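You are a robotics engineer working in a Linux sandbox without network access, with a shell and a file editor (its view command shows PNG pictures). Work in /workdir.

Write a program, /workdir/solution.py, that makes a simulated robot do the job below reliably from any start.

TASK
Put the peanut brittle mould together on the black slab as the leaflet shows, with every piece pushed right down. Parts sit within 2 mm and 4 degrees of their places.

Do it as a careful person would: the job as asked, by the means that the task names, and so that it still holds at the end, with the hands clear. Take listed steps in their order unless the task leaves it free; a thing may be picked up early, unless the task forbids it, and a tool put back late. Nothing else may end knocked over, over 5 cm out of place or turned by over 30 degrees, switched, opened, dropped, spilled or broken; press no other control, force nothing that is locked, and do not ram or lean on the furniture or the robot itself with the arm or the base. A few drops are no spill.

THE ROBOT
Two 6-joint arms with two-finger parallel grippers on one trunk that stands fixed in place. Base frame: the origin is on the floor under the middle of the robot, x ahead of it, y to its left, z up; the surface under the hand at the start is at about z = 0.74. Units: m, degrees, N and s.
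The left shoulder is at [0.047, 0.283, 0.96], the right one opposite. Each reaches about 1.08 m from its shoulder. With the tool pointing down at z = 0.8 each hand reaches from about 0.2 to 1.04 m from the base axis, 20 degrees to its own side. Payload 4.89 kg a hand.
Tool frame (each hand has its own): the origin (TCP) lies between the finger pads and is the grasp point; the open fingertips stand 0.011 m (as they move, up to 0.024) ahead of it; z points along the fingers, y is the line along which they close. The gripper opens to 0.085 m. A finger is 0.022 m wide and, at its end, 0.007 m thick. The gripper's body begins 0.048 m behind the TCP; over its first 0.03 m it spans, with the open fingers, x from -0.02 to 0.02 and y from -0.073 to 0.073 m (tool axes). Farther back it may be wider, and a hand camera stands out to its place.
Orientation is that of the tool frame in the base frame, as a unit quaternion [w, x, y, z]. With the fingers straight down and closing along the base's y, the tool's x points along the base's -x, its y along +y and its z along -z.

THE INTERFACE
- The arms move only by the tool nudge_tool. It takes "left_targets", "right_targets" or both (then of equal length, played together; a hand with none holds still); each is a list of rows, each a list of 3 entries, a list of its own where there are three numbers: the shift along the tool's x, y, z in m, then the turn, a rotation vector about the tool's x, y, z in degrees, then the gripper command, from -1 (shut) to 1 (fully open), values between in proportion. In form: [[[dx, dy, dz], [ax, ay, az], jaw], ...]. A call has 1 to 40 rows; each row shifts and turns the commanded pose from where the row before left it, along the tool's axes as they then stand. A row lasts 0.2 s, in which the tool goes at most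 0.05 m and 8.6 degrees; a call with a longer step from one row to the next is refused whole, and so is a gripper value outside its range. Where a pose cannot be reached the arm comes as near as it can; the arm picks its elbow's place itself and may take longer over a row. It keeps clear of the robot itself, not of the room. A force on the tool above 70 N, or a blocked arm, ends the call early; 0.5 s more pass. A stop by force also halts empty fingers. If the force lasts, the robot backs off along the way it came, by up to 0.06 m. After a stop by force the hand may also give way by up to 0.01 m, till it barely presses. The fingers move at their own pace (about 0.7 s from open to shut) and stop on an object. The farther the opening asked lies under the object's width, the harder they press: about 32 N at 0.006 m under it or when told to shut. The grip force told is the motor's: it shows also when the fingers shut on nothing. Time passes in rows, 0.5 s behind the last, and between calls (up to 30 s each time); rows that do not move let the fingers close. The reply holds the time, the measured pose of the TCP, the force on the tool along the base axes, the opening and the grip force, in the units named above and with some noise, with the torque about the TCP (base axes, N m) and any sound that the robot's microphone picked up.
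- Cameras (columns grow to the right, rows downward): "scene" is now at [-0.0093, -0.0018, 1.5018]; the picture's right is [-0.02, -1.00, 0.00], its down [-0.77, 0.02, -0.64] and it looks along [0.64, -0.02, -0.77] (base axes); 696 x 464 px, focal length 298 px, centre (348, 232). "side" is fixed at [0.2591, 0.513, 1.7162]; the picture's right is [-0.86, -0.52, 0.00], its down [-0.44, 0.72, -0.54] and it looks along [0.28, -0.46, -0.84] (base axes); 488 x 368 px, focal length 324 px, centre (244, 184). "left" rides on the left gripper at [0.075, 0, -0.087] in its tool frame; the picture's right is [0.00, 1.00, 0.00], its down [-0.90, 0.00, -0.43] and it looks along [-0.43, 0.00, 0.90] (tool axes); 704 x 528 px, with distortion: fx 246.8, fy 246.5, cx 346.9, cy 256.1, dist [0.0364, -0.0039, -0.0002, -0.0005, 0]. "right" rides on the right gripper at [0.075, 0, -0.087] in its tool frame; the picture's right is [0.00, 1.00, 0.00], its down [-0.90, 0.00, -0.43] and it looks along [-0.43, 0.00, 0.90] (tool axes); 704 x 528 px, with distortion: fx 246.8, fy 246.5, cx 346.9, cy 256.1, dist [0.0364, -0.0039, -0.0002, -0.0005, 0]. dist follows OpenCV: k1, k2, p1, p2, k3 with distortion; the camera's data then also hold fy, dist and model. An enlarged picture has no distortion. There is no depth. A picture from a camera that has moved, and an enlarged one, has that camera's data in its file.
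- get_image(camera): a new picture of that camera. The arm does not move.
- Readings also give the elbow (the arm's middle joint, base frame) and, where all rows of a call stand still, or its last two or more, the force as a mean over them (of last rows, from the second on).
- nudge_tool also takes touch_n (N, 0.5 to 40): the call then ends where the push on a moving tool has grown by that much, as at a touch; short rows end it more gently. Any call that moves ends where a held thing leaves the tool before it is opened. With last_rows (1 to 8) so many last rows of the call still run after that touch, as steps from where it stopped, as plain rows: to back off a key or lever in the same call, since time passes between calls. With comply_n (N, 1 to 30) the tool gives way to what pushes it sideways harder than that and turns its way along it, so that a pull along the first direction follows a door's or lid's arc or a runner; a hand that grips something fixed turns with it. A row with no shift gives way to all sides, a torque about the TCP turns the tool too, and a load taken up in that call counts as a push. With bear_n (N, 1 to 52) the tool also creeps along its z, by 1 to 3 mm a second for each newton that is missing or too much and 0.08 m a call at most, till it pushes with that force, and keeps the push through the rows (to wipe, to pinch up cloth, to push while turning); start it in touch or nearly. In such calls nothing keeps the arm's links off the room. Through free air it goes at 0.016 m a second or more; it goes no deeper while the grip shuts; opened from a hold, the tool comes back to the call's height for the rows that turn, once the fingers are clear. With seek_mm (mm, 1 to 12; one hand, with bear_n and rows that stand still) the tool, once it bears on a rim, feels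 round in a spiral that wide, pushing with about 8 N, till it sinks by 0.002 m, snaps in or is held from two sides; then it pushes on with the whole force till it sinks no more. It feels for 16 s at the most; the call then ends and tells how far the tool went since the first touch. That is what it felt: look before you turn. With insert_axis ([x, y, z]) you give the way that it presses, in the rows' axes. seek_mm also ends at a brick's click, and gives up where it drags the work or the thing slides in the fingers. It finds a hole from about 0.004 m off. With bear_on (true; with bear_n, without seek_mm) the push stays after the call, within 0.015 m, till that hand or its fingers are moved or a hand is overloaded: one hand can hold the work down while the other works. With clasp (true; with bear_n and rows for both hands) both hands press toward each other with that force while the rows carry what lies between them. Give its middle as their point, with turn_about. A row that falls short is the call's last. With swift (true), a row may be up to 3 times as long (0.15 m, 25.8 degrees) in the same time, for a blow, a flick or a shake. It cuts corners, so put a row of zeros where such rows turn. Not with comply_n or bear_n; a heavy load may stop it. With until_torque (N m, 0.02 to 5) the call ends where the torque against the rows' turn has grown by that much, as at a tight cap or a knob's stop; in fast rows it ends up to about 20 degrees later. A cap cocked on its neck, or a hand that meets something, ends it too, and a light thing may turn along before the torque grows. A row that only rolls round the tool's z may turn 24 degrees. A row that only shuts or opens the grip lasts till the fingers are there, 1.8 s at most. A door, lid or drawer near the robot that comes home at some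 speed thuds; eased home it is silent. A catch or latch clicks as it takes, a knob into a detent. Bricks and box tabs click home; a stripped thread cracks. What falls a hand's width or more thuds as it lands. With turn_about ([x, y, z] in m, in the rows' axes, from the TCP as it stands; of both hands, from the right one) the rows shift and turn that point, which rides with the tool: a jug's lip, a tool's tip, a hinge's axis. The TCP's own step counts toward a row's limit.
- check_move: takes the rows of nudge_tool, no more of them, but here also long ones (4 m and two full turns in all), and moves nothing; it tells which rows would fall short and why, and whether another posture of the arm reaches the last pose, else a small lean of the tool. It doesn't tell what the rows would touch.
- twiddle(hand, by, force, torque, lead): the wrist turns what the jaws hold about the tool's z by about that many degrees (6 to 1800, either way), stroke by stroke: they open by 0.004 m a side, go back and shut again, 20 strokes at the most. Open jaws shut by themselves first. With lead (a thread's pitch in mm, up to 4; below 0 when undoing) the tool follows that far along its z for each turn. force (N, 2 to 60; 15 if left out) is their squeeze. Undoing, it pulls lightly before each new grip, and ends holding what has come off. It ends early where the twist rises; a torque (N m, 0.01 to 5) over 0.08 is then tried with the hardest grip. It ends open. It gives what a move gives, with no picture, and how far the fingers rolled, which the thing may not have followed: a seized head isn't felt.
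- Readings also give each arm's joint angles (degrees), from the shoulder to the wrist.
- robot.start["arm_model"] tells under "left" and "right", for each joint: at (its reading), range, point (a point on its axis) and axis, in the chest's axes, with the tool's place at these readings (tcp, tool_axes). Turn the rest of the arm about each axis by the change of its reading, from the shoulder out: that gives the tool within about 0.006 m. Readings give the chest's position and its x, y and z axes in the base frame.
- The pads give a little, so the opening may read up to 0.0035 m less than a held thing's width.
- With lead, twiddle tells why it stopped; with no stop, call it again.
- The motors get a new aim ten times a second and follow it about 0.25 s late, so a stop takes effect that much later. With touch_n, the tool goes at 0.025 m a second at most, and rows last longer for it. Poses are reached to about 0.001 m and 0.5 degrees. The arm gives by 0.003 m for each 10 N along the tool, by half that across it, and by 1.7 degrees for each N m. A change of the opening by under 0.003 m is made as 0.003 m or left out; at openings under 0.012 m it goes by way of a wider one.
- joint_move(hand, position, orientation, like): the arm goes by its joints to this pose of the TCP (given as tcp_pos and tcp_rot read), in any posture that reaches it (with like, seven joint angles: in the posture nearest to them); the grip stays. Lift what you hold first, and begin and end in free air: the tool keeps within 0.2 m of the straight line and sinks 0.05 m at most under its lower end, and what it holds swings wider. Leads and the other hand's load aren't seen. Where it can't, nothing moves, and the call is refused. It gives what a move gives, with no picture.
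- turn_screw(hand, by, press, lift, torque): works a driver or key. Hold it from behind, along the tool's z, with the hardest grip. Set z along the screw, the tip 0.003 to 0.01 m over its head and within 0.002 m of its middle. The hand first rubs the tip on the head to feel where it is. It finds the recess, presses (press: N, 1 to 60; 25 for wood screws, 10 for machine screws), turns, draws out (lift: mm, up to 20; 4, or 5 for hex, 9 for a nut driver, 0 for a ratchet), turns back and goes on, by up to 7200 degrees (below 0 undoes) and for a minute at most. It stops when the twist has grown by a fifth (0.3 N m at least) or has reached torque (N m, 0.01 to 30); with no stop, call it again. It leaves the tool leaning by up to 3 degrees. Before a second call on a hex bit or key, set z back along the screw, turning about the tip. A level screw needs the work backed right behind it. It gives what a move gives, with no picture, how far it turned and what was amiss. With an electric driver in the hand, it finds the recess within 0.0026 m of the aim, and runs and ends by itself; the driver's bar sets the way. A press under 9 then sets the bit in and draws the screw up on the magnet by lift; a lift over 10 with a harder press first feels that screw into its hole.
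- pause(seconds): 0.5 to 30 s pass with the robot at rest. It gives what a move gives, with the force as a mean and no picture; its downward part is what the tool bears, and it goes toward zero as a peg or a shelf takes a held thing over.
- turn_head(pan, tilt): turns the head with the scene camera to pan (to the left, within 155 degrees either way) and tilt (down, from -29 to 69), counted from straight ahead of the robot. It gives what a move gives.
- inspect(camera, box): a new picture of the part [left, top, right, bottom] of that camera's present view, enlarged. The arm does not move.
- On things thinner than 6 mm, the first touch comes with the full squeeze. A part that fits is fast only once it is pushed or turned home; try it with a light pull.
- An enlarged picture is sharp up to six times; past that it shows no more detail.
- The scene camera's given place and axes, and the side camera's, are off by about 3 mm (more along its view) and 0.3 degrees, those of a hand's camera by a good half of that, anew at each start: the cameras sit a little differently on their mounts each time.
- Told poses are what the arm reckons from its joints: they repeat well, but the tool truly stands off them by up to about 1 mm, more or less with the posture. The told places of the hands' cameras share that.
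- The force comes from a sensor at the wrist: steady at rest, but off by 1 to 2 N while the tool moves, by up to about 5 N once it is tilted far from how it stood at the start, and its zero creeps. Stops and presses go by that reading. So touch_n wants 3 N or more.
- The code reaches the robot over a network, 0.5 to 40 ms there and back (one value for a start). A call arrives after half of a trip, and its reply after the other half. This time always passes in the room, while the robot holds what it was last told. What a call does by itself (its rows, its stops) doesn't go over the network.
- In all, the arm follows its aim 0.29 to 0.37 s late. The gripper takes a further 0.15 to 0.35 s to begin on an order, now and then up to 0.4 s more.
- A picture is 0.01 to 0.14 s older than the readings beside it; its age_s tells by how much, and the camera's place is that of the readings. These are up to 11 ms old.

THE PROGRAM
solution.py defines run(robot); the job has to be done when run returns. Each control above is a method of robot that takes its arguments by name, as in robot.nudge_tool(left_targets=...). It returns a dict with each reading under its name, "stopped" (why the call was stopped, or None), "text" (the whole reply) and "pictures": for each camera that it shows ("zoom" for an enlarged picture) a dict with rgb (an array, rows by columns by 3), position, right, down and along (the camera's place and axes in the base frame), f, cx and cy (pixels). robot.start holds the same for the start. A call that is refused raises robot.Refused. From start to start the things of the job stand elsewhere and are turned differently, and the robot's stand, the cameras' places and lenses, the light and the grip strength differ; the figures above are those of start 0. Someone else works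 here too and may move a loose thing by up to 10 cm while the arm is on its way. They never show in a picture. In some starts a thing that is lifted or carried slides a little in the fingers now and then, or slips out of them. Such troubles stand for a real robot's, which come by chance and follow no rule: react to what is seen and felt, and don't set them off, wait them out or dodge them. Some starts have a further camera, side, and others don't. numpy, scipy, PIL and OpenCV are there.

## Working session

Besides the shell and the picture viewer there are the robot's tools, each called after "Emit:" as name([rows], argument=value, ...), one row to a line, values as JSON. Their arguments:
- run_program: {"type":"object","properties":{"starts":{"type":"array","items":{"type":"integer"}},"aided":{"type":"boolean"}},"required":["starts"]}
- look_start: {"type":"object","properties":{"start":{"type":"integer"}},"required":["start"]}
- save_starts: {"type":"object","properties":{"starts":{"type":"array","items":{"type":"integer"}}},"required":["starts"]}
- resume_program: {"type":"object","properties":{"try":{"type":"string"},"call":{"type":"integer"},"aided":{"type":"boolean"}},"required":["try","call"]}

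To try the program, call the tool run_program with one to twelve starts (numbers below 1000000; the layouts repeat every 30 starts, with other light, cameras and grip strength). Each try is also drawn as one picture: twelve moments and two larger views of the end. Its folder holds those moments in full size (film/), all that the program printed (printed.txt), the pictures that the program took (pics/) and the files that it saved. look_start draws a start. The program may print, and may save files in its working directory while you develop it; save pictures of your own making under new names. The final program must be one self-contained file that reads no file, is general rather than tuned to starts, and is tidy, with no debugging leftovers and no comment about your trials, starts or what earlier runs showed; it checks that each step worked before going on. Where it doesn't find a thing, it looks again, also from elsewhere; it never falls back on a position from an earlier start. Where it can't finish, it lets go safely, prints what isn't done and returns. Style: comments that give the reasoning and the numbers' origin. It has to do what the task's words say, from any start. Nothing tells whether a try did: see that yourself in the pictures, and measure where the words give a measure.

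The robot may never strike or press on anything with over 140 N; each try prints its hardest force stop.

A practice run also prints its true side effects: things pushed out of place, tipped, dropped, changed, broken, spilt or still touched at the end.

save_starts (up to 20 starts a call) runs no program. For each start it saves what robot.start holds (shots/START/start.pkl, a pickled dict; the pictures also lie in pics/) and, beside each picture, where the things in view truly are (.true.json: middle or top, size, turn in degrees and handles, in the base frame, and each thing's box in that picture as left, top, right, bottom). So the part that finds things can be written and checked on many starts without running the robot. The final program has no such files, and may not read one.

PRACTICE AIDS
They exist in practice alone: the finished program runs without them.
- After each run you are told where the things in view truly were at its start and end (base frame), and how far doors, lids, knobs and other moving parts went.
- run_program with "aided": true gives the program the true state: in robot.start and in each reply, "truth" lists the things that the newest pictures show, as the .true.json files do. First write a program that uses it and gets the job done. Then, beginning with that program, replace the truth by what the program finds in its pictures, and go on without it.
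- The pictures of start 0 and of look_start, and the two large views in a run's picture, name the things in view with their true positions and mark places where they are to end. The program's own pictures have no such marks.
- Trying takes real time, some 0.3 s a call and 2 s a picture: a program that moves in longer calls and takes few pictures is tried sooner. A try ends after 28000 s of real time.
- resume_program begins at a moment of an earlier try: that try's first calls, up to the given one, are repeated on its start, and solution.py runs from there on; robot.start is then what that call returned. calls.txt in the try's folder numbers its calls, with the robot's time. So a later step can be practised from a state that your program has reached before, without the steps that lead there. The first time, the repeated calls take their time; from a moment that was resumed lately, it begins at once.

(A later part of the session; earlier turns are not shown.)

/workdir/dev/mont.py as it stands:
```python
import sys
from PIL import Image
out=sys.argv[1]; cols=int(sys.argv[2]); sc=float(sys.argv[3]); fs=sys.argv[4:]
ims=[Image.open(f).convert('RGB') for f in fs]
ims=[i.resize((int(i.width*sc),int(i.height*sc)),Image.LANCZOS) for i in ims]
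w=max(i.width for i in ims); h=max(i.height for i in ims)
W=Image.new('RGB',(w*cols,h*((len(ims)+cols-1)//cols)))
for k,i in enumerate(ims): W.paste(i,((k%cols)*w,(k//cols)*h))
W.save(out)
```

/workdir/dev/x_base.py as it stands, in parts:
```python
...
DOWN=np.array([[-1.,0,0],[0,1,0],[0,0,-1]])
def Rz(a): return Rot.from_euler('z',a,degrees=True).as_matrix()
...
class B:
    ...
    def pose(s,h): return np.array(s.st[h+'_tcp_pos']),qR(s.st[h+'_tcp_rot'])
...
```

View /workdir/pics/m0.png

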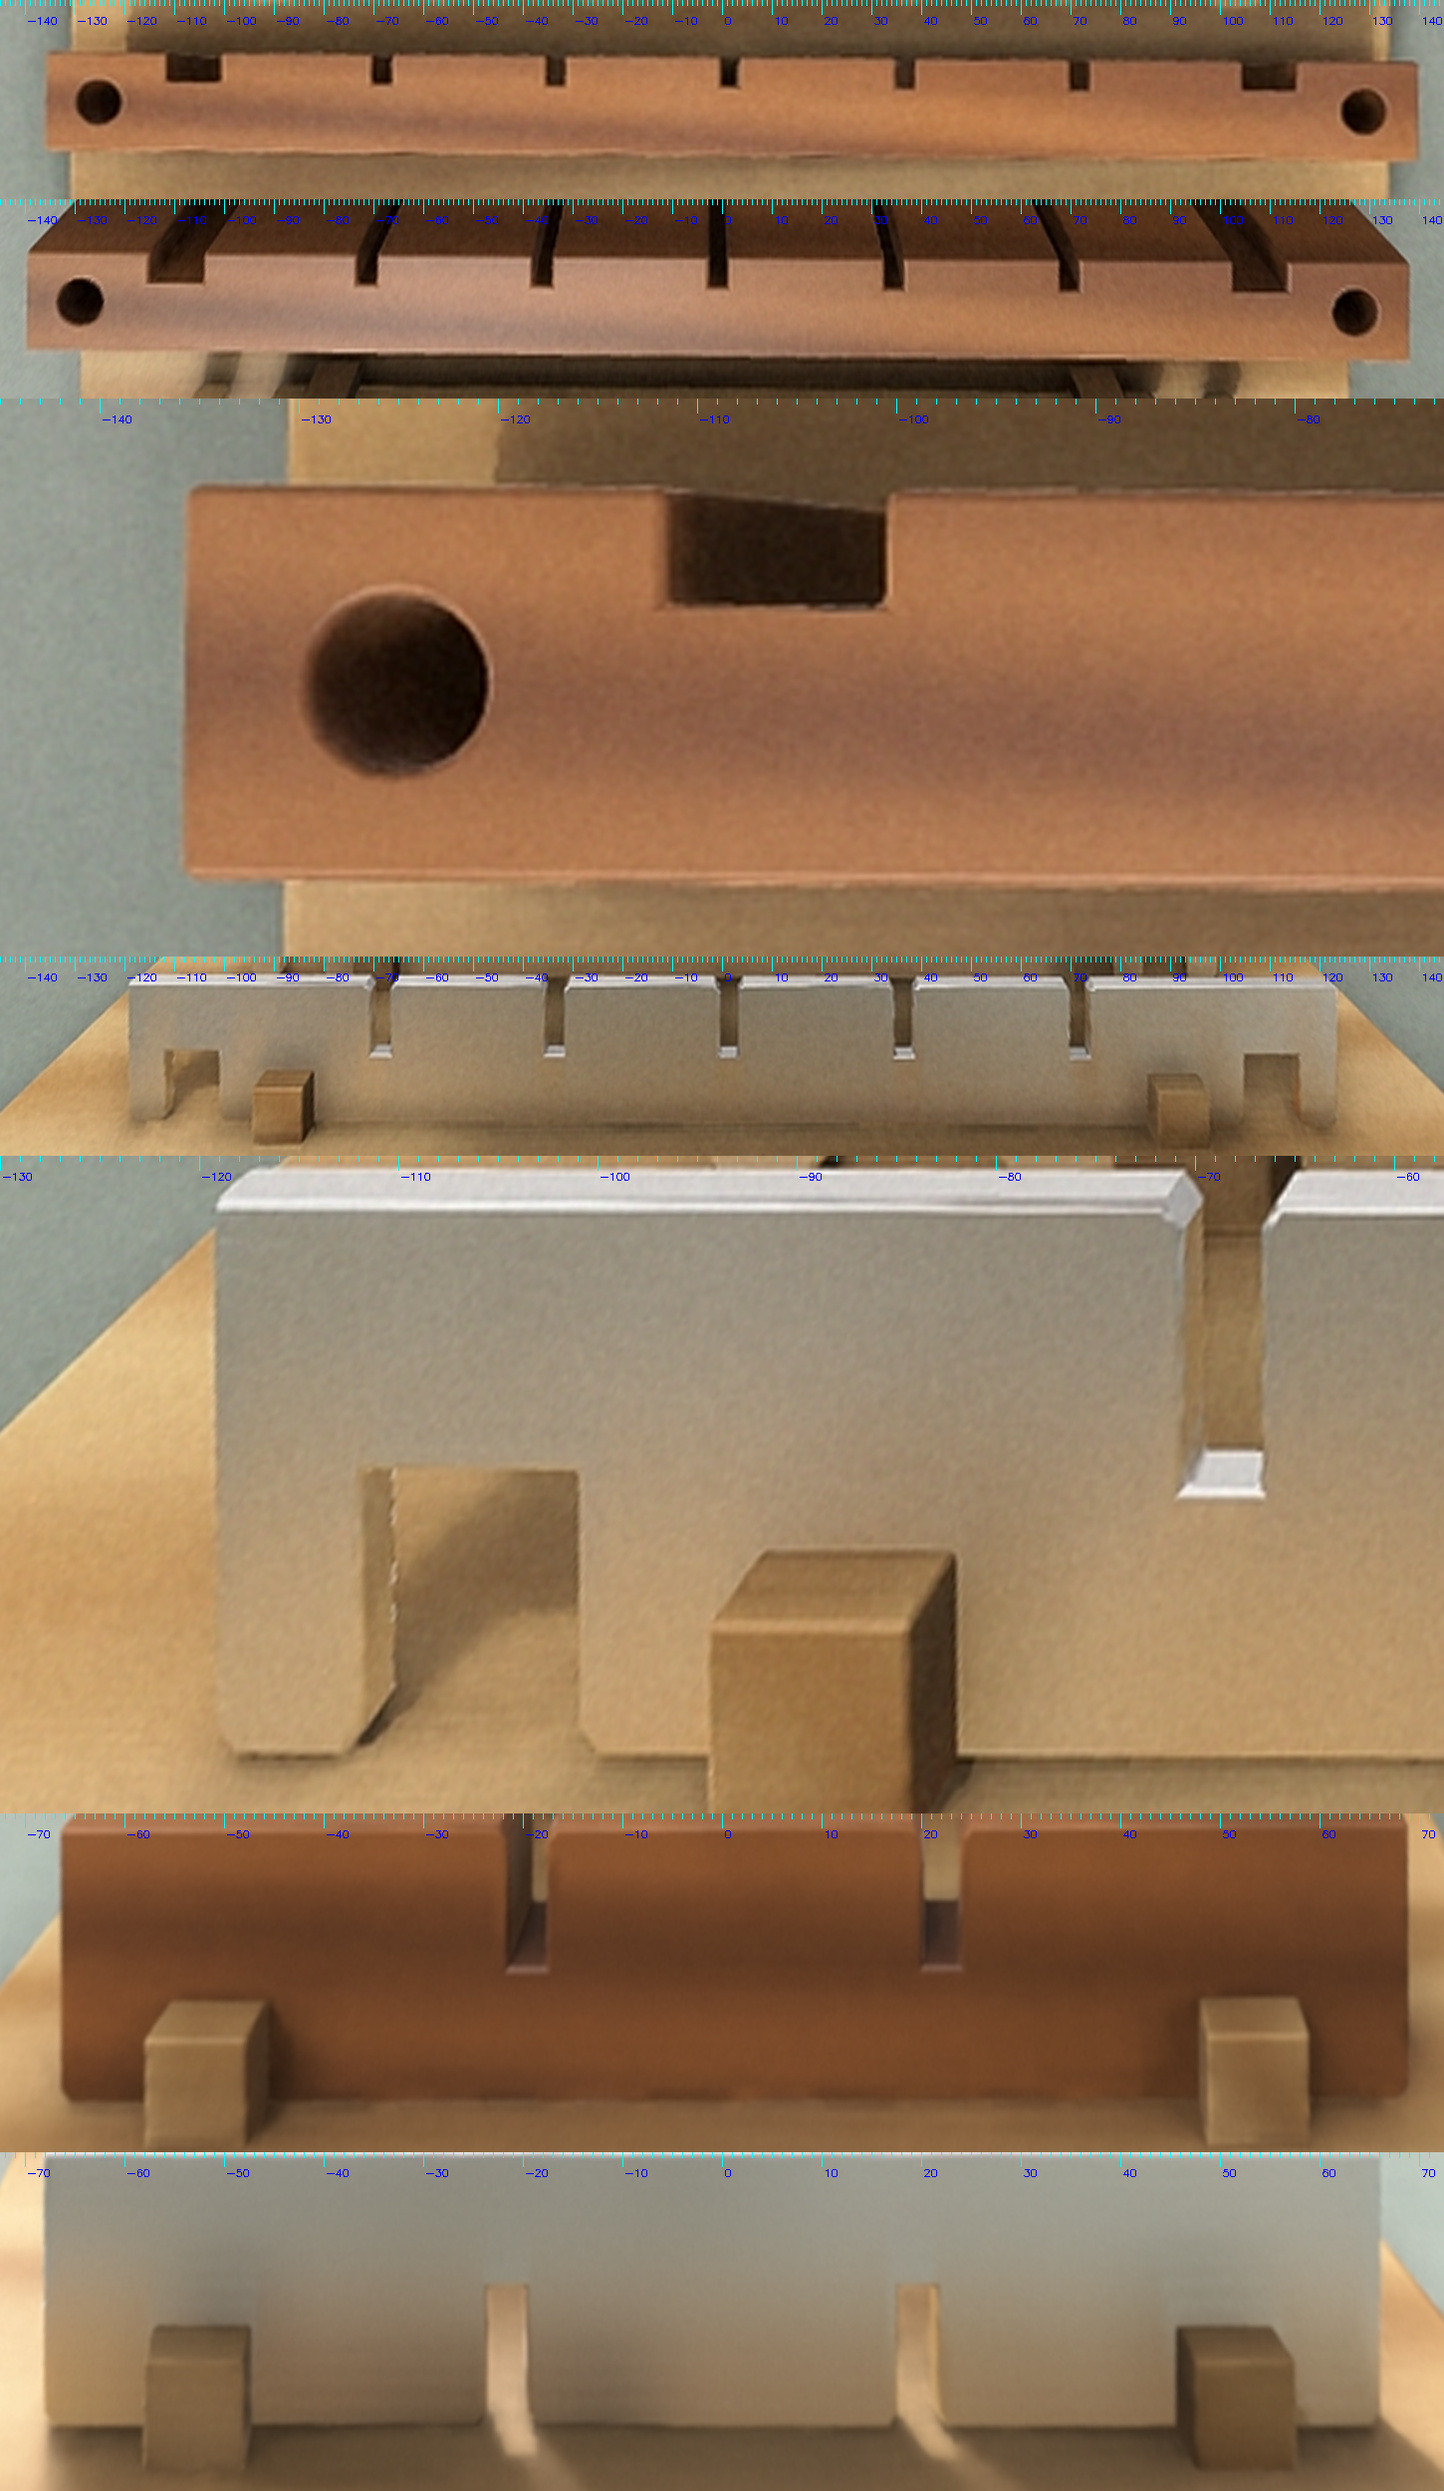

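```bash
cd /workdir; cat dev/x_base.py > solution.py; cat >> solution.py <<'E'
def run(robot):
    b=B(robot)
    known={}
    def truth(r,tag,held=None):
        T=[t for t in r.get('truth',[]) if 'size' in t]
        return T
    J=lambda g:g/0.0425-1
    T0=truth(robot.start,'')
    def near(T,t,p=None):
        c=[x for x in T if x['name']==t['name']]
        p=np.array(t['centre']) if p is None else p
        return min(c,key=lambda x:np.linalg.norm(np.array(x['centre'])-p)) if c else None
    slab=[t for t in T0 if t['name']=='stone slab'][0]
    def still(h,n,jaw):
        b.jaw[h]=jaw
        r=robot.nudge_tool(**{h+'_targets':[[[0,0,0],[0,0,0],jaw]]*n}); b.st.update(r); return r
    def diff(A,Bb):
        for t in Bb:
            o=near(A,t)
            if o and (np.linalg.norm(np.array(o['centre'])-t['centre'])>0.002 or abs(o['yaw']-t['yaw'])>1): print('   CHANGED',t['name'],o['centre'],o['yaw'],o['tilt'],'->',t['centre'],t['yaw'],t['tilt'])
    Tl=T0
    import io,contextlib
    def go(*a,**k):
        with contextlib.redirect_stdout(io.StringIO()): r=b.go(*a,**k)
        if r['stopped']: print('   STOP',r['stopped'])
        return r
    todo=[t for t in T0 if t['name']=='grooved rail'][-1:]+[t for t in T0 if t['name']=='long divider']+[t for t in T0 if t['name']=='end wall' and t['tilt']==0][:1]+[t for t in T0 if t['name']=='short divider'][:3]
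    go('right',[0.55,-0.4,1.0],DOWN)
    for t in todo:
        h='left' if t['name'] in('grooved rail','long divider') else 'right'
        if h=='right' and b.pose('left')[0][2]<0.99: go('left',[0.55,0.4,1.0],DOWN)
        yaw=(t['yaw']+90)%180-90
        c=np.array(t['centre']); w=t['size'][1]
        go(h,c+[0,0,0.1],Rz(yaw)@DOWN,J(w+0.016))
        T=truth(robot.get_image(camera=h),''); diff(Tl,T); Tl=T
        t=near(T,t); c=np.array(t['centre']); yaw=(t['yaw']+90)%180-90
        if t['tilt']>3: continue
        R=Rz(yaw)@DOWN
        go(h,c+[0,0,0.05],R); go(h,c+[0,0,0.019],R,step=0.01)
        r=still(h,1,-1)
        print(t['name'],'gap',r[h+'_finger_gap'],r[h+'_grasp_force'],r[h+'_wrist_force'],r['time_s'])
        def rel(tag):
            r=robot.get_image(camera=h); p,Rr=b.pose(h)
            x=near(truth(r,''),t,p-[0,0,0.019])
            print('  ',tag,b.st['time_s'],((np.array(x['centre'])-p)*1000).round(0),x['yaw'],x['tilt'],b.st[h+'_finger_gap'],b.st[h+'_wrist_force'])
            return b.st[h+'_finger_gap']>0.0008
        go(h,c+[0,0,0.07],R,step=0.015)
        if not rel('lift'): Tl=truth(robot.get_image(camera='scene'),''); diff(T,Tl); continue
        go(h,np.array(slab['centre'])+[0,0,0.08],Rz(-90 if h=='left' else 0)@DOWN,step=0.03)
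        if not rel('slab'): Tl=truth(robot.get_image(camera='scene'),''); diff(T,Tl); continue
        go(h,c+[0,0,0.07],R,step=0.03)
        if not rel('back'): Tl=truth(robot.get_image(camera='scene'),''); diff(T,Tl); continue
        go(h,c+[0,0,0.035],R,step=0.015)
        go(h,c+[0,0,0.0195],R,step=0.005,touch_n=5)
        still(h,1,J(w+0.016)); go(h,c+[0,0,0.08],R)
    diff(T0,truth(robot.get_image(camera='scene'),''))
E
```

```text
(no output)
```

Emit:
run_program(starts=[0,1,2,3,4,5], aided=true)

```text
start 0: the program ran to its end; ended at 125 s after 108 calls; force stops 0; side effects: none; picture: runs/004_start0/film.png
truly, at the start (base frame, m): stone slab middle [0.603, 0.045, 0.759], turned -88.0 degrees; grooved rail middle [0.663, 0.458, 0.76], turned -18.0 degrees; grooved rail middle [0.651, 0.349, 0.764], turned 179.0 degrees; long divider middle [0.649, 0.301, 0.764], turned -1.0 degrees; long divider middle [0.648, 0.257, 0.764], turned -1.0 degrees; end wall middle [0.637, -0.372, 0.764], turned -8.0 degrees; end wall middle [0.588, -0.479, 0.759], turned 44.0 degrees; short divider middle [0.664, -0.177, 0.764], turned -8.0 degrees; short divider middle [0.659, -0.216, 0.764], turned -8.0 degrees; short divider middle [0.653, -0.255, 0.764], turned -8.0 degrees; short divider middle [0.648, -0.293, 0.764], turned -8.0 degrees; short divider middle [0.642, -0.332, 0.764], turned -8.0 degrees; divider board middle [0.647, -0.296, 0.75], turned -98.0 degrees; rail board middle [0.65, 0.331, 0.75], turned -91.0 degrees; leaflet middle [0.918, 0.047, 0.873], turned -89.0 degrees
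truly, at the end (base frame, m): stone slab middle [0.603, 0.045, 0.759], turned -88.0 degrees; grooved rail middle [0.663, 0.458, 0.76], turned -18.0 degrees; grooved rail middle [0.651, 0.348, 0.764], turned 179.0 degrees; long divider middle [0.651, 0.301, 0.764], turned -1.0 degrees; long divider middle [0.649, 0.257, 0.764], turned -1.0 degrees; end wall middle [0.637, -0.372, 0.764], turned -8.0 degrees; end wall middle [0.588, -0.479, 0.759], turned 44.0 degrees; short divider middle [0.664, -0.177, 0.764], turned -8.0 degrees; short divider middle [0.659, -0.215, 0.764], turned -8.0 degrees; short divider middle [0.651, -0.254, 0.764], turned -8.0 degrees; short divider middle [0.648, -0.293, 0.764], turned -8.0 degrees; short divider middle [0.642, -0.331, 0.764], turned -8.0 degrees; divider board middle [0.647, -0.296, 0.75], turned -98.0 degrees; rail board middle [0.65, 0.331, 0.75], turned -91.0 degrees; leaflet middle [0.918, 0.047, 0.873], turned -89.0 degrees
 -23.] 179.0 0 0.0199 [0.0, -0.6, -1.2]
   STOP stopped in row 4 (left hand): the force on the tool changed by as much as was asked; the commanded pose now lies on the row's line, as far along as the tool got
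long divider gap 0.0029 27.7 [0.0, 0.1, -0.7] 24.7
   lift 26.0 [  1.   0. -19.] -1.0 0 0.0029 [-0.8, -0.4, -1.8]
   slab 29.1 [ -0.  -1. -22.] -90.0 0 0.0029 [-0.3, 0.2, -1.0]
   back 32.1 [  2.   0. -22.] -1.0 0 0.0029 [-0.9, -0.1, -1.2]
   STOP stopped in row 3 (left hand): the force on the tool changed by as much as was asked; the commanded pose now lies on the row's line, as far along as the tool got
   CHANGED long divider [0.649, 0.301, 0.764] -1.0 0 -> [0.651, 0.301, 0.764] -1.0 0
long divider gap 0.0031 27.5 [-0.4, -0.8, 0.1] 41.7
   lift 43.1 [ -1.  -1. -20.] -1.0 0 0.0029 [-0.3, 0.1, -1.3]
   slab 46.1 [  0.   0. -19.] -90.0 0 0.0029 [-0.5, 0.6, -1.0]
   back 49.1 [ -0.  -1. -19.] -1.0 0 0.0029 [-0.6, 0.5, -1.2]
   STOP stopped in row 4 (left hand): the force on the tool changed by as much as was asked; the commanded pose now lies on the row's line, as far along as the tool got
end wall gap 0.0101 31.7 [0.4, -0.1, 0.0] 61.0
   lift 62.4 [ -0.  -0. -19.] -8.0 1 0.0101 [0.3, 0.4, -0.8]
   slab 65.8 [ -0.   0. -20.] 0.0 0 0.0101 [0.4, 0.1, -0.5]
   back 69.2 [ -1.   0. -19.] -8.0 0 0.0101 [0.1, 0.3, -0.3]
short divider gap 0.0029 27.1 [0.4, 0.6, 0.7] 79.3
   lift 80.8 [ -1.  -0. -20.] -8.0 0 0.0029 [0.0, 0.1, -0.5]
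   slab 83.9 [ -1.  -0. -19.] 0.0 0 0.0029 [0.9, 0.3, 0.0]
   back 86.9 [ -1.  -1. -19.] -8.0 0 0.0029 [0.6, 0.5, -0.3]
short divider gap 0.0029 26.5 [0.0, 0.5, 0.2] 96.2
   lift 97.6 [ -0.   0. -20.] -8.0 0 0.0029 [0.8, 0.1, -0.7]
   slab 100.2 [ -0.   0. -20.] 0.0 0 0.0029 [0.4, -0.1, 0.0]
   back 102.6 [ -1.   0. -20.] -8.0 0 0.0029 [0.0, 1.0, -0.1]
short divider gap 0.0029 26.7 [0.1, -0.6, 0.2] 112.0
   lift 113.4 [ -1.  -0. -20.] -8.0 1 0.0029 [0.3, 0.4, -0.7]
   slab 117.0 [ -1.   0. -20.] 0.0 0 0.0029 [0.3, 0.2, -0.4]
   back 120.7 [  0.   0. -20.] -8.0 0 0.0029 [0.1, 0.5, -0.3]
   STOP stopped in row 3 (right hand): the held thing left the tool; the commanded pose is now the measured one
   STOP stopped in row 2 (right hand): the force on the tool changed by as much as was asked; the commanded pose now lies on the row's line, as far along as the tool got
   CHANGED long divider [0.649, 0.301, 0.764] -1.0 0 -> [0.651, 0.301, 0.764] -1.0 0
   CHANGED short divider [0.653, -0.255, 0.764] -8.0 0 -> [0.651, -0.254, 0.764] -8.0 3

start 1: the program ran to its end; ended at 102 s after 90 calls; force stops 0; side effects: none; picture: runs/004_start1/film.png
truly, at the start (base frame, m): stone slab middle [0.562, 0.095, 0.759], turned -94.0 degrees; grooved rail middle [0.607, 0.446, 0.764], turned -1.0 degrees; grooved rail middle [0.606, 0.394, 0.764], turned 179.0 degrees; long divider middle [0.605, 0.346, 0.764], turned -1.0 degrees; long divider middle [0.604, 0.302, 0.764], turned -1.0 degrees; end wall middle [0.572, -0.429, 0.745], turned -134.0 degrees; end wall middle [0.64, -0.393, 0.762], turned 84.0 degrees; short divider middle [0.597, -0.108, 0.764], turned -5.0 degrees; short divider middle [0.594, -0.147, 0.764], turned -5.0 degrees; short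 divider middle [0.591, -0.186, 0.764], turned -5.0 degrees; short divider middle [0.587, -0.225, 0.764], turned -5.0 degrees; short divider middle [0.584, -0.264, 0.764], turned -5.0 degrees; rail board middle [0.605, 0.376, 0.75], turned -91.0 degrees; divider board middle [0.587, -0.228, 0.75], turned -95.0 degrees; leaflet middle [0.87, 0.08, 0.873], turned -90.0 degrees
truly, at the end (base frame, m): stone slab middle [0.562, 0.095, 0.759], turned -94.0 degrees; grooved rail middle [0.607, 0.446, 0.764], turned -1.0 degrees; grooved rail middle [0.606, 0.393, 0.764], turned 179.0 degrees; long divider middle [0.581, 0.117, 0.759], turned -83.0 degrees; long divider middle [0.603, 0.302, 0.77], turned -2.0 degrees; end wall middle [0.572, -0.429, 0.745], turned -134.0 degrees; end wall middle [0.64, -0.392, 0.762], turned 84.0 degrees; short divider middle [0.597, -0.107, 0.764], turned -5.0 degrees; short divider middle [0.595, -0.146, 0.764], turned -5.0 degrees; short divider middle [0.591, -0.184, 0.764], turned -5.0 degrees; short divider middle [0.587, -0.224, 0.764], turned -5.0 degrees; short divider middle [0.584, -0.263, 0.764], turned -5.0 degrees; divider board middle [0.587, -0.227, 0.75], turned -95.0 degrees; rail board middle [0.605, 0.376, 0.75], turned -91.0 degrees; leaflet middle [0.87, 0.08, 0.873], turned -90.0 degrees
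grooved rail gap 0.0199 25.5 [0.1, -0.1, 0.1] 7.0
   lift 8.5 [ -1.  -1. -20.] 179.0 0 0.0199 [0.2, -0.2, -1.5]
   slab 11.6 [ -0.  -0. -20.] 90.0 0 0.0199 [0.1, 0.3, -1.0]
   back 14.7 [ -1.  -1. -20.] 179.0 0 0.0199 [-0.3, 0.0, -0.6]
long divider gap 0.0027 21.6 [0.6, 0.5, 0.1] 24.9
   lift 26.4 [  0.  -1. -19.] -1.0 0 0.0027 [0.4, 0.4, -0.8]
   slab 29.5 [  0.  -1. -21.] -90.0 1 0.0027 [0.3, 0.4, -0.4]
   STOP stopped in row 4 (left hand): the held thing left the tool; the commanded pose is now the measured one
   back 30.8 [  6. -55. -79.] -83.0 90 0.0 [0.2, 0.2, -0.4]
   CHANGED long divider [0.604, 0.302, 0.764] -1.0 0 -> [0.581, 0.117, 0.759] -83.0 90
long divider gap 0.0027 21.7 [0.3, 0.0, 0.1] 37.2
   lift 38.7 [  1.  -1. -20.] -1.0 0 0.0027 [0.5, -0.3, -0.7]
   slab 41.9 [ -0.  -1. -20.] -90.0 0 0.0027 [0.1, 0.3, -0.8]
   back 45.0 [  1.  -1. -22.] -1.0 1 0.0027 [0.2, -0.2, -0.6]
   STOP stopped in row 3 (left hand): the force on the tool changed by as much as was asked; the commanded pose now lies on the row's line, as far along as the tool got
   CHANGED long divider [0.604, 0.302, 0.764] -1.0 0 -> [0.603, 0.302, 0.77] -2.0 5
short divider gap 0.0027 20.5 [0.0, 0.5, 1.0] 57.8
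   lift 59.3 [ -0.   0. -20.] -5.0 1 0.0027 [0.1, 0.1, 0.1]
   slab 61.4 [ -1.   0. -20.] 0.0 0 0.0027 [0.0, -0.4, -0.6]
   back 63.5 [ -0.   0. -19.] -5.0 0 0.0027 [0.0, 0.6, 0.5]
short divider gap 0.0027 20.6 [0.0, 0.8, 0.7] 73.5
   lift 75.0 [  0.   0. -19.] -5.0 0 0.0027 [0.0, -0.2, -0.3]
   slab 77.5 [  0.   0. -19.] 0.0 0 0.0027 [-0.3, 0.4, -0.1]
   back 80.0 [  1.   1. -19.] -5.0 0 0.0027 [0.3, -0.2, -0.3]
short divider gap 0.0027 21.2 [0.3, 0.5, 1.3] 90.0
   lift 91.5 [ -1.   1. -19.] -5.0 0 0.0027 [0.6, 0.8, -0.1]
   slab 94.2 [ -1.  -0. -19.] 0.0 0 0.0027 [0.1, 0.1, 0.2]
   back 96.9 [ -1.   1. -19.] -5.0 0 0.0027 [-0.2, 0.6, 0.4]
   STOP stopped in row 4 (right hand): the force on the tool changed by as much as was asked; the commanded pose now lies on the row's line, as far along as the tool got
   CHANGED long divider [0.604, 0.302, 0.764] -1.0 0 -> [0.581, 0.117, 0.759] -83.0 90
   CHANGED long divider [0.604, 0.302, 0.764] -1.0 0 -> [0.603, 0.302, 0.77] -2.0 5
   CHANGED short divider [0.591, -0.186, 0.764] -5.0 0 -> [0.591, -0.184, 0.764] -5.0 3

start 2: the program ran to its end; ended at 122 s after 105 calls; force stops 0; side effects: none; picture: runs/004_start2/film.png
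truly, at the start (base frame, m): stone slab middle [0.609, 0.121, 0.759], turned -91.0 degrees; grooved rail middle [0.626, 0.526, 0.762], turned 165.0 degrees; grooved rail middle [0.632, 0.432, 0.764], turned -175.0 degrees; long divider middle [0.636, 0.384, 0.764], turned 5.0 degrees; long divider middle [0.639, 0.34, 0.764], turned 5.0 degrees; end wall middle [0.729, -0.353, 0.745], turned -129.0 degrees; end wall middle [0.572, -0.388, 0.754], turned 136.0 degrees; short divider middle [0.628, -0.075, 0.764], turned 2.0 degrees; short divider middle [0.629, -0.114, 0.764], turned 2.0 degrees; short divider middle [0.631, -0.153, 0.764], turned 2.0 degrees; short divider middle [0.633, -0.192, 0.764], turned 2.0 degrees; short divider middle [0.634, -0.231, 0.764], turned 2.0 degrees; divider board middle [0.633, -0.195, 0.75], turned -88.0 degrees; rail board middle [0.633, 0.414, 0.75], turned -85.0 degrees
truly, at the end (base frame, m): stone slab middle [0.609, 0.121, 0.759], turned -91.0 degrees; grooved rail middle [0.626, 0.527, 0.762], turned 165.0 degrees; grooved rail middle [0.634, 0.431, 0.764], turned -176.0 degrees; long divider middle [0.636, 0.385, 0.764], turned 5.0 degrees; long divider middle [0.64, 0.341, 0.764], turned 5.0 degrees; end wall middle [0.729, -0.353, 0.745], turned -129.0 degrees; end wall middle [0.572, -0.388, 0.754], turned 136.0 degrees; short divider middle [0.627, -0.075, 0.764], turned 2.0 degrees; short divider middle [0.629, -0.114, 0.764], turned 2.0 degrees; short divider middle [0.632, -0.153, 0.764], turned 2.0 degrees; short divider middle [0.633, -0.192, 0.764], turned 2.0 degrees; short divider middle [0.634, -0.231, 0.764], turned 2.0 degrees; divider board middle [0.633, -0.195, 0.75], turned -88.0 degrees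; rail board middle [0.633, 0.415, 0.75], turned -85.0 degrees; leaflet middle [0.92, 0.13, 0.873], turned -90.0 degrees
grooved rail gap 0.0201 31.7 [0.8, -0.2, 0.3] 7.6
   lift 9.1 [  0.   0. -19.] -175.0 1 0.0201 [0.1, 0.0, -1.8]
   slab 12.1 [ -0.  -0. -19.] 90.0 0 0.0201 [-0.1, 0.5, -0.8]
   STOP stopped in row 12 (left hand): the held thing left the tool; the commanded pose is now the measured one
   back 15.4 [  1.  -1. -69.] -176.0 0 0.0 [-0.2, -0.5, -0.4]
   CHANGED grooved rail [0.632, 0.432, 0.764] -175.0 0 -> [0.634, 0.431, 0.764] -176.0 0
long divider gap 0.0031 27.2 [0.3, -0.3, 0.2] 20.2
   lift 21.7 [ -0.   0. -19.] 5.0 0 0.0028 [0.2, -0.1, -1.2]
   slab 24.7 [  0.   0. -23.] -90.0 0 0.0028 [0.1, 0.1, -1.1]
   back 27.8 [ -0.   0. -23.] 5.0 0 0.0028 [-0.1, 0.1, -0.2]
   STOP stopped in row 4 (left hand): the force on the tool changed by as much as was asked; the commanded pose now lies on the row's line, as far along as the tool got
long divider gap 0.0031 27.6 [0.8, -0.8, 0.4] 37.7
   lift 39.1 [  0.   0. -18.] 5.0 0 0.0028 [0.5, -0.2, -0.9]
   slab 42.2 [  0.  -1. -19.] -90.0 0 0.0028 [0.5, 0.3, -0.9]
   back 45.3 [  0.   1. -19.] 5.0 0 0.0028 [-0.4, -0.1, -0.5]
end wall gap 0.0099 32.0 [0.6, -0.2, 0.5] 57.7
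   lift 59.2 [ -1.   1. -18.] 136.0 1 0.0099 [0.3, 0.1, -0.7]
   slab 63.5 [ -1.   1. -18.] -180.0 0 0.0099 [0.9, -0.5, -0.4]
   back 67.7 [ -1.   1. -18.] 136.0 1 0.0099 [1.0, 0.4, -0.1]
short divider gap 0.0028 26.4 [0.6, -1.1, 0.6] 79.2
   lift 80.6 [ -1.   0. -19.] 2.0 1 0.0028 [0.7, 0.2, -0.7]
   slab 82.8 [ -1.   1. -19.] 0.0 0 0.0028 [0.8, -0.1, -0.1]
   back 84.8 [ -1.   0. -19.] 2.0 0 0.0028 [0.9, 0.6, -0.6]
short divider gap 0.0028 26.3 [0.6, 0.1, 0.5] 94.6
   lift 96.0 [  0.   0. -18.] 2.0 1 0.0028 [0.9, -0.2, -1.3]
   slab 98.3 [  0.  -0. -19.] 0.0 0 0.0028 [0.6, -0.2, -0.3]
   back 100.5 [  1.   1. -19.] 2.0 0 0.0028 [0.6, 0.4, -0.6]
short divider gap 0.0028 27.1 [0.8, 0.9, 0.6] 110.1
   lift 111.5 [  1.   0. -20.] 2.0 0 0.0028 [0.6, 0.3, -0.9]
   slab 114.3 [  0.   1. -20.] 0.0 0 0.0028 [0.7, 0.0, -0.1]
   back 117.1 [ -0.   1. -20.] 2.0 1 0.0028 [0.6, 0.4, 0.1]
   CHANGED grooved rail [0.632, 0.432, 0.764] -175.0 0 -> [0.634, 0.431, 0.764] -176.0 0

start 3: the program ran to its end; ended at 118 s after 105 calls; force stops 0; side effects: none; picture: runs/004_start3/film.png
truly, at the start (base frame, m): stone slab middle [0.744, 0.13, 0.759], turned -85.0 degrees; grooved rail middle [0.665, 0.538, 0.761], turned -25.0 degrees; grooved rail middle [0.744, 0.432, 0.764], turned -178.0 degrees; long divider middle [0.746, 0.384, 0.764], turned 2.0 degrees; long divider middle [0.747, 0.34, 0.764], turned 2.0 degrees; end wall middle [0.749, -0.354, 0.762], turned -100.0 degrees; end wall middle [0.665, -0.387, 0.754], turned 135.0 degrees; short divider middle [0.725, -0.075, 0.764], turned 0.0 degrees; short divider middle [0.725, -0.114, 0.764], turned 0.0 degrees; short divider middle [0.725, -0.153, 0.764], turned 0.0 degrees; short divider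 middle [0.725, -0.192, 0.764], turned 0.0 degrees; short divider middle [0.725, -0.231, 0.764], turned 0.0 degrees; rail board middle [0.745, 0.414, 0.75], turned -88.0 degrees; divider board middle [0.725, -0.195, 0.75], turned -90.0 degrees
truly, at the end (base frame, m): stone slab middle [0.744, 0.13, 0.759], turned -85.0 degrees; grooved rail middle [0.665, 0.538, 0.761], turned -25.0 degrees; grooved rail middle [0.744, 0.43, 0.764], turned -178.0 degrees; long divider middle [0.746, 0.383, 0.764], turned 2.0 degrees; long divider middle [0.747, 0.34, 0.764], turned 2.0 degrees; end wall middle [0.749, -0.352, 0.762], turned -100.0 degrees; end wall middle [0.738, 0.102, 0.772], turned 178.0 degrees; short divider middle [0.725, -0.072, 0.764], turned 0.0 degrees; short divider middle [0.725, -0.111, 0.764], turned 0.0 degrees; short divider middle [0.725, -0.15, 0.764], turned 0.0 degrees; short divider middle [0.725, -0.189, 0.764], turned 0.0 degrees; short divider middle [0.725, -0.228, 0.764], turned 0.0 degrees; divider board middle [0.725, -0.192, 0.75], turned -90.0 degrees; rail board middle [0.745, 0.413, 0.75], turned -88.0 degrees; leaflet middle [1.016, 0.127, 0.873], turned -88.0 degrees
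.  -1. -20.] 90.0 1 0.0202 [-0.7, -0.2, -1.5]
   back 15.4 [  0.  -1. -20.] -178.0 1 0.0202 [-0.1, -0.2, -1.0]
long divider gap 0.0032 30.1 [-0.2, 0.7, -0.4] 25.2
   lift 26.6 [  0.  -1. -19.] 2.0 0 0.0029 [0.1, 0.6, -0.3]
   slab 29.7 [ -0.  -1. -19.] -90.0 0 0.0029 [-0.1, 0.6, -0.6]
   back 32.8 [ -1.  -1. -19.] 2.0 0 0.0029 [0.3, 0.2, -0.9]
long divider gap 0.0029 29.5 [-0.4, -0.4, 0.1] 42.5
   lift 44.0 [  0.  -1. -19.] 2.0 0 0.0029 [-0.6, -0.1, -0.3]
   slab 47.0 [  0.  -0. -19.] -90.0 0 0.0029 [-0.1, 0.4, 0.4]
   back 50.1 [ -0.  -1. -20.] 2.0 0 0.0029 [-0.8, -0.1, -0.1]
end wall gap 0.0101 34.0 [-0.1, 0.0, 0.1] 62.7
   lift 64.1 [  1.  -1. -19.] 135.0 0 0.0101 [-0.1, -0.2, -0.6]
   slab 68.4 [  0.   0. -20.] -180.0 0 0.0101 [0.1, -0.2, -0.1]
   STOP stopped in row 4 (right hand): the held thing left the tool; the commanded pose is now the measured one
   back 69.8 [ 10.  74. -63.] 178.0 0 0.0 [-0.1, 0.2, 0.0]
   CHANGED end wall [0.749, -0.354, 0.762] -100.0 7 -> [0.738, 0.102, 0.772] 178.0 0
short divider gap 0.0029 28.0 [-0.7, -1.1, 0.8] 75.0
   lift 76.4 [  0.   1. -19.] 0.0 0 0.0029 [0.0, -0.4, -0.5]
   slab 78.5 [ -1.   1. -19.] 0.0 0 0.0029 [-0.4, -0.2, -0.6]
   back 80.5 [ -0.   1. -18.] 0.0 0 0.0029 [0.1, -0.2, -0.2]
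short divider gap 0.0029 28.9 [-0.3, -0.7, 0.6] 90.3
   lift 91.7 [ -1.   1. -19.] 0.0 0 0.0029 [0.1, 0.0, 0.0]
   slab 94.2 [ -1.   1. -20.] 0.0 0 0.0029 [-0.4, -0.4, -0.3]
   back 96.7 [ -0.   1. -19.] 0.0 0 0.0029 [0.1, 0.1, 0.0]
short divider gap 0.0029 28.9 [-0.3, -0.3, 0.4] 106.5
   lift 108.0 [ -1.   1. -18.] 0.0 1 0.0029 [0.1, -0.3, -0.4]
   slab 110.6 [ -1.   1. -18.] 0.0 0 0.0029 [0.2, -0.3, -0.3]
   back 113.3 [  0.   0. -18.] 0.0 0 0.0029 [0.2, 0.0, 0.3]
   CHANGED grooved rail [0.744, 0.432, 0.764] -178.0 0 -> [0.744, 0.43, 0.764] -178.0 0
   CHANGED end wall [0.749, -0.354, 0.762] -100.0 7 -> [0.749, -0.352, 0.762] -100.0 7
   CHANGED end wall [0.749, -0.354, 0.762] -100.0 7 -> [0.738, 0.102, 0.772] 178.0 0
   CHANGED short divider [0.725, -0.075, 0.764] 0.0 0 -> [0.725, -0.072, 0.764] 0.0 0
   CHANGED short divider [0.725, -0.114, 0.764] 0.0 0 -> [0.725, -0.111, 0.764] 0.0 0
   CHANGED short divider [0.725, -0.153, 0.764] 0.0 0 -> [0.725, -0.15, 0.764] 0.0 0
   CHANGED short divider [0.725, -0.192, 0.764] 0.0 0 -> [0.725, -0.189, 0.764] 0.0 0
   CHANGED short divider [0.725, -0.231, 0.764] 0.0 0 -> [0.725, -0.228, 0.764] 0.0 0
   CHANGED divider board [0.725, -0.195, 0.75] -90.0 0 -> [0.725, -0.192, 0.75] -90.0 0

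start 4: the program ran to its end; ended at 128 s after 108 calls; force stops 0; side effects: none; picture: runs/004_start4/film.png
truly, at the start (base frame, m): stone slab middle [0.596, -0.035, 0.759], turned -91.0 degrees; grooved rail middle [0.629, 0.438, 0.751], turned 13.0 degrees; grooved rail middle [0.597, 0.306, 0.764], turned -179.0 degrees; long divider middle [0.598, 0.258, 0.764], turned 1.0 degrees; long divider middle [0.598, 0.214, 0.764], turned 1.0 degrees; end wall middle [0.496, -0.425, 0.764], turned 4.0 degrees; end wall middle [0.551, -0.551, 0.754], turned -32.0 degrees; short divider middle [0.575, -0.226, 0.764], turned 1.0 degrees; short divider middle [0.575, -0.264, 0.764], turned 1.0 degrees; short divider middle [0.575, -0.303, 0.764], turned 1.0 degrees; short divider middle [0.575, -0.342, 0.764], turned 1.0 degrees; short divider middle [0.575, -0.381, 0.764], turned 1.0 degrees; rail board middle [0.597, 0.288, 0.75], turned -89.0 degrees; divider board middle [0.575, -0.345, 0.75], turned -89.0 degrees; leaflet middle [0.871, -0.042, 0.873], turned -90.0 degrees
truly, at the end (base frame, m): stone slab middle [0.596, -0.035, 0.759], turned -91.0 degrees; grooved rail middle [0.629, 0.438, 0.751], turned 13.0 degrees; grooved rail middle [0.597, 0.305, 0.764], turned -179.0 degrees; long divider middle [0.597, 0.258, 0.764], turned 1.0 degrees; long divider middle [0.599, 0.214, 0.764], turned 1.0 degrees; end wall middle [0.497, -0.424, 0.764], turned 3.0 degrees; end wall middle [0.551, -0.551, 0.754], turned -32.0 degrees; short divider middle [0.574, -0.225, 0.77], turned 2.0 degrees; short divider middle [0.575, -0.265, 0.764], turned 1.0 degrees; short divider middle [0.575, -0.304, 0.764], turned 1.0 degrees;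 short divider middle [0.575, -0.343, 0.764], turned 1.0 degrees; short divider middle [0.575, -0.382, 0.764], turned 1.0 degrees; divider board middle [0.575, -0.346, 0.75], turned -89.0 degrees; rail board middle [0.597, 0.288, 0.75], turned -89.0 degrees; leaflet middle [0.871, -0.042, 0.873], turned -90.0 degrees
grooved rail gap 0.02 38.5 [-0.1, 0.0, 2.0] 7.1
   lift 8.6 [ -1.  -0. -19.] -179.0 0 0.02 [-0.2, -0.1, -1.5]
   slab 11.7 [ -0.   1. -19.] 90.0 0 0.02 [0.1, -0.1, -0.9]
   back 14.8 [  0.  -1. -19.] -179.0 0 0.02 [0.2, -0.1, -0.5]
long divider gap 0.0029 34.1 [0.2, 0.1, 0.5] 24.7
   lift 26.1 [ -0.   0. -19.] 1.0 1 0.0029 [0.0, -0.2, -0.9]
   slab 29.2 [  0.   0. -19.] -90.0 1 0.0029 [-0.2, 0.0, -0.3]
   back 32.3 [ -1.  -0. -19.] 1.0 0 0.0029 [0.0, -0.4, -0.4]
long divider gap 0.0029 34.0 [0.0, -0.5, 0.7] 42.2
   lift 43.6 [  0.   0. -18.] 1.0 0 0.0029 [-0.3, -0.1, -0.6]
   slab 46.7 [ -0.  -1. -19.] -90.0 0 0.0029 [0.2, -0.1, -0.4]
   back 49.8 [  1.  -0. -18.] 1.0 1 0.0029 [-0.2, -0.1, -0.6]
end wall gap 0.0101 38.9 [0.0, 0.0, 1.1] 63.0
   lift 64.4 [ -1.   1. -19.] 4.0 1 0.0101 [0.2, 0.1, -0.1]
   slab 68.1 [ -0.   1. -20.] 0.0 0 0.0101 [0.2, 0.3, 0.0]
   back 71.6 [ -1.  -0. -20.] 4.0 1 0.0101 [0.2, 0.2, 0.1]
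   STOP stopped in row 4 (right hand): the force on the tool changed by as much as was asked; the commanded pose now lies on the row's line, as far along as the tool got
short divider gap 0.0029 33.8 [-0.5, 1.3, 0.7] 84.0
   lift 85.5 [  0.   1. -19.] 1.0 1 0.0029 [0.0, 0.5, -1.0]
   slab 87.7 [ -0.   0. -19.] 0.0 0 0.0029 [0.3, 0.5, 0.0]
   back 89.7 [ -0.   0. -20.] 1.0 1 0.0029 [-0.4, 0.6, -0.6]
   STOP stopped in row 4 (right hand): the force on the tool changed by as much as was asked; the commanded pose now lies on the row's line, as far along as the tool got
   CHANGED short divider [0.575, -0.226, 0.764] 1.0 0 -> [0.574, -0.225, 0.77] 1.0 6
short divider gap 0.0029 33.2 [-0.5, -0.8, 0.9] 99.6
   lift 101.1 [  0.   1. -20.] 1.0 0 0.0029 [-0.5, 0.1, -1.2]
   slab 103.4 [ -1.   1. -19.] 0.0 0 0.0029 [-0.2, 0.2, 0.2]
   back 105.7 [ -0.   1. -19.] 1.0 0 0.0029 [0.1, 0.6, -0.3]
short divider gap 0.0029 34.0 [-0.3, 1.0, 0.8] 115.8
   lift 117.2 [  0.   0. -18.] 1.0 0 0.0029 [0.0, 0.3, -0.5]
   slab 120.0 [ -0.   1. -18.] 0.0 0 0.0029 [-0.6, 0.1, -0.1]
   back 122.7 [  0.   1. -18.] 1.0 0 0.0029 [-0.2, 1.1, -0.2]
   CHANGED short divider [0.575, -0.226, 0.764] 1.0 0 -> [0.574, -0.225, 0.77] 2.0 6

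start 5: the program ran to its end; ended at 116 s after 105 calls; force stops 0; side effects: none; picture: runs/004_start5/film.png
truly, at the start (base frame, m): stone slab middle [0.639, -0.012, 0.759], turned -95.0 degrees; grooved rail middle [0.575, 0.373, 0.764], turned 169.0 degrees; grooved rail middle [0.653, 0.299, 0.764], turned 175.0 degrees; long divider middle [0.649, 0.251, 0.764], turned -5.0 degrees; long divider middle [0.645, 0.207, 0.764], turned -5.0 degrees; end wall middle [0.637, -0.417, 0.764], turned 1.0 degrees; end wall middle [0.583, -0.509, 0.76], turned 37.0 degrees; short divider middle [0.635, -0.22, 0.764], turned 1.0 degrees; short divider middle [0.635, -0.259, 0.764], turned 1.0 degrees; short divider middle [0.636, -0.298, 0.764], turned 1.0 degrees; short divider middle [0.636, -0.337, 0.764], turned 1.0 degrees; short divider middle [0.636, -0.376, 0.764], turned 1.0 degrees; rail board middle [0.651, 0.281, 0.75], turned -95.0 degrees; divider board middle [0.636, -0.34, 0.75], turned -89.0 degrees; leaflet middle [0.92, -0.02, 0.873], turned -90.0 degrees
truly, at the end (base frame, m): stone slab middle [0.639, -0.012, 0.759], turned -95.0 degrees; grooved rail middle [0.575, 0.373, 0.764], turned 169.0 degrees; grooved rail middle [0.653, 0.298, 0.764], turned 175.0 degrees; long divider middle [0.649, 0.25, 0.764], turned -5.0 degrees; long divider middle [0.644, 0.207, 0.764], turned -5.0 degrees; end wall middle [0.639, -0.054, 0.772], turned 1.0 degrees; end wall middle [0.583, -0.51, 0.76], turned 36.0 degrees; short divider middle [0.635, -0.22, 0.764], turned 1.0 degrees; short divider middle [0.636, -0.259, 0.764], turned 1.0 degrees; short divider middle [0.635, -0.298, 0.764], turned 1.0 degrees; short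 divider middle [0.636, -0.337, 0.764], turned 1.0 degrees; short divider middle [0.636, -0.376, 0.764], turned 1.0 degrees; divider board middle [0.636, -0.34, 0.75], turned -89.0 degrees; rail board middle [0.651, 0.28, 0.75], turned -95.0 degrees; leaflet middle [0.92, -0.02, 0.873], turned -90.0 degrees
grooved rail gap 0.0199 27.7 [-0.3, -0.5, 0.7] 6.8
   lift 8.3 [ -1.  -1. -20.] 175.0 0 0.0199 [0.2, -0.3, -1.4]
   slab 11.1 [ -0.   0. -19.] 90.0 0 0.0199 [0.3, -0.1, -1.3]
   back 14.0 [  0.   0. -19.] 175.0 1 0.0199 [0.1, -0.4, -1.6]
long divider gap 0.0032 23.4 [-1.1, -0.5, 2.1] 24.3
   lift 25.7 [  0.  -0. -18.] -5.0 0 0.0028 [0.0, -0.5, -0.9]
   slab 28.6 [  0.   0. -19.] -89.0 1 0.0028 [-0.4, -0.5, -0.9]
   back 31.4 [  0.  -1. -19.] -5.0 0 0.0028 [-0.1, -0.4, -1.0]
long divider gap 0.0028 23.0 [-0.2, 0.2, -0.3] 41.4
   lift 42.9 [ -1.   0. -18.] -5.0 1 0.0028 [-0.1, -0.4, -0.7]
   slab 45.9 [  0.   0. -18.] -90.0 0 0.0028 [0.1, 0.1, -0.7]
   back 48.7 [ -0.   0. -19.] -5.0 0 0.0028 [0.5, -0.6, -1.2]
end wall gap 0.0101 28.1 [0.3, -0.3, 0.4] 61.2
   lift 62.7 [  0.  -0. -19.] 1.0 0 0.0101 [0.1, 0.5, -1.1]
   slab 66.1 [  1.   0. -19.] 0.0 1 0.0101 [0.2, -0.3, -0.7]
   STOP stopped in row 5 (right hand): the held thing left the tool; the commanded pose is now the measured one
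   back 67.5 [  1.  74. -66.] 1.0 0 0.0 [0.1, 0.5, -0.3]
   CHANGED end wall [0.637, -0.417, 0.764] 1.0 0 -> [0.639, -0.054, 0.772] 1.0 0
short divider gap 0.0028 22.7 [0.5, 0.4, 0.0] 72.7
   lift 74.1 [ -0.  -0. -19.] 1.0 0 0.0028 [0.5, 0.5, -0.9]
   slab 76.2 [  0.   1. -19.] 0.0 0 0.0028 [-0.1, -0.4, -1.0]
   back 78.2 [ -0.  -0. -19.] 1.0 0 0.0028 [0.3, 0.3, -1.0]
   STOP stopped in row 4 (right hand): the force on the tool changed by as much as was asked; the commanded pose now lies on the row's line, as far along as the tool got
short divider gap 0.0032 22.9 [0.0, 0.2, 0.2] 87.8
   lift 89.2 [  0.   0. -19.] 1.0 0 0.0028 [0.2, -0.4, -1.0]
   slab 91.7 [ -0.   1. -19.] 0.0 0 0.0028 [0.4, -0.2, -0.1]
   back 94.1 [ -0.  -0. -19.] 1.0 0 0.0028 [0.5, 0.7, -0.2]
short divider gap 0.0028 23.0 [0.2, 0.3, 0.7] 103.8
   lift 105.2 [ -1.   0. -18.] 1.0 0 0.0028 [0.3, 0.5, -0.8]
   slab 108.1 [ -1.   0. -18.] 0.0 0 0.0028 [0.2, -0.6, -0.2]
   back 110.7 [ -1.   0. -19.] 1.0 0 0.0028 [0.6, 0.9, 0.0]
   CHANGED end wall [0.637, -0.417, 0.764] 1.0 0 -> [0.639, -0.054, 0.772] 1.0 0
```

```bash
cd /workdir; ls runs/004_start1/pics | grep png | tr '\n' ' '; Z=($(ls runs/004_start1/pics/*_{left,right}.png | sort)); python3 dev/mont.py pics/m0.png 3 0.7 ${Z[2]} ${Z[4]} ${Z[6]} ${Z[8]} ${Z[9]} ${Z[12]} ${Z[14]} ${Z[15]} ${Z[16]}
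```

```text
000_left.png 000_right.png 000_scene.png 000_side.png 003_left.png 009_left.png 012_left.png 014_left.png 021_left.png 027_left.png 030_left.png 032_left.png 033_scene.png 035_left.png 041_left.png 043_left.png 046_left.png 054_right.png 060_right.png 062_right.png 065_right.png 072_right.png 078_right.png 080_right.png 083_right.png 090_right.png 096_right.png 098_right.png 101_right.png 107_scene.png 
```

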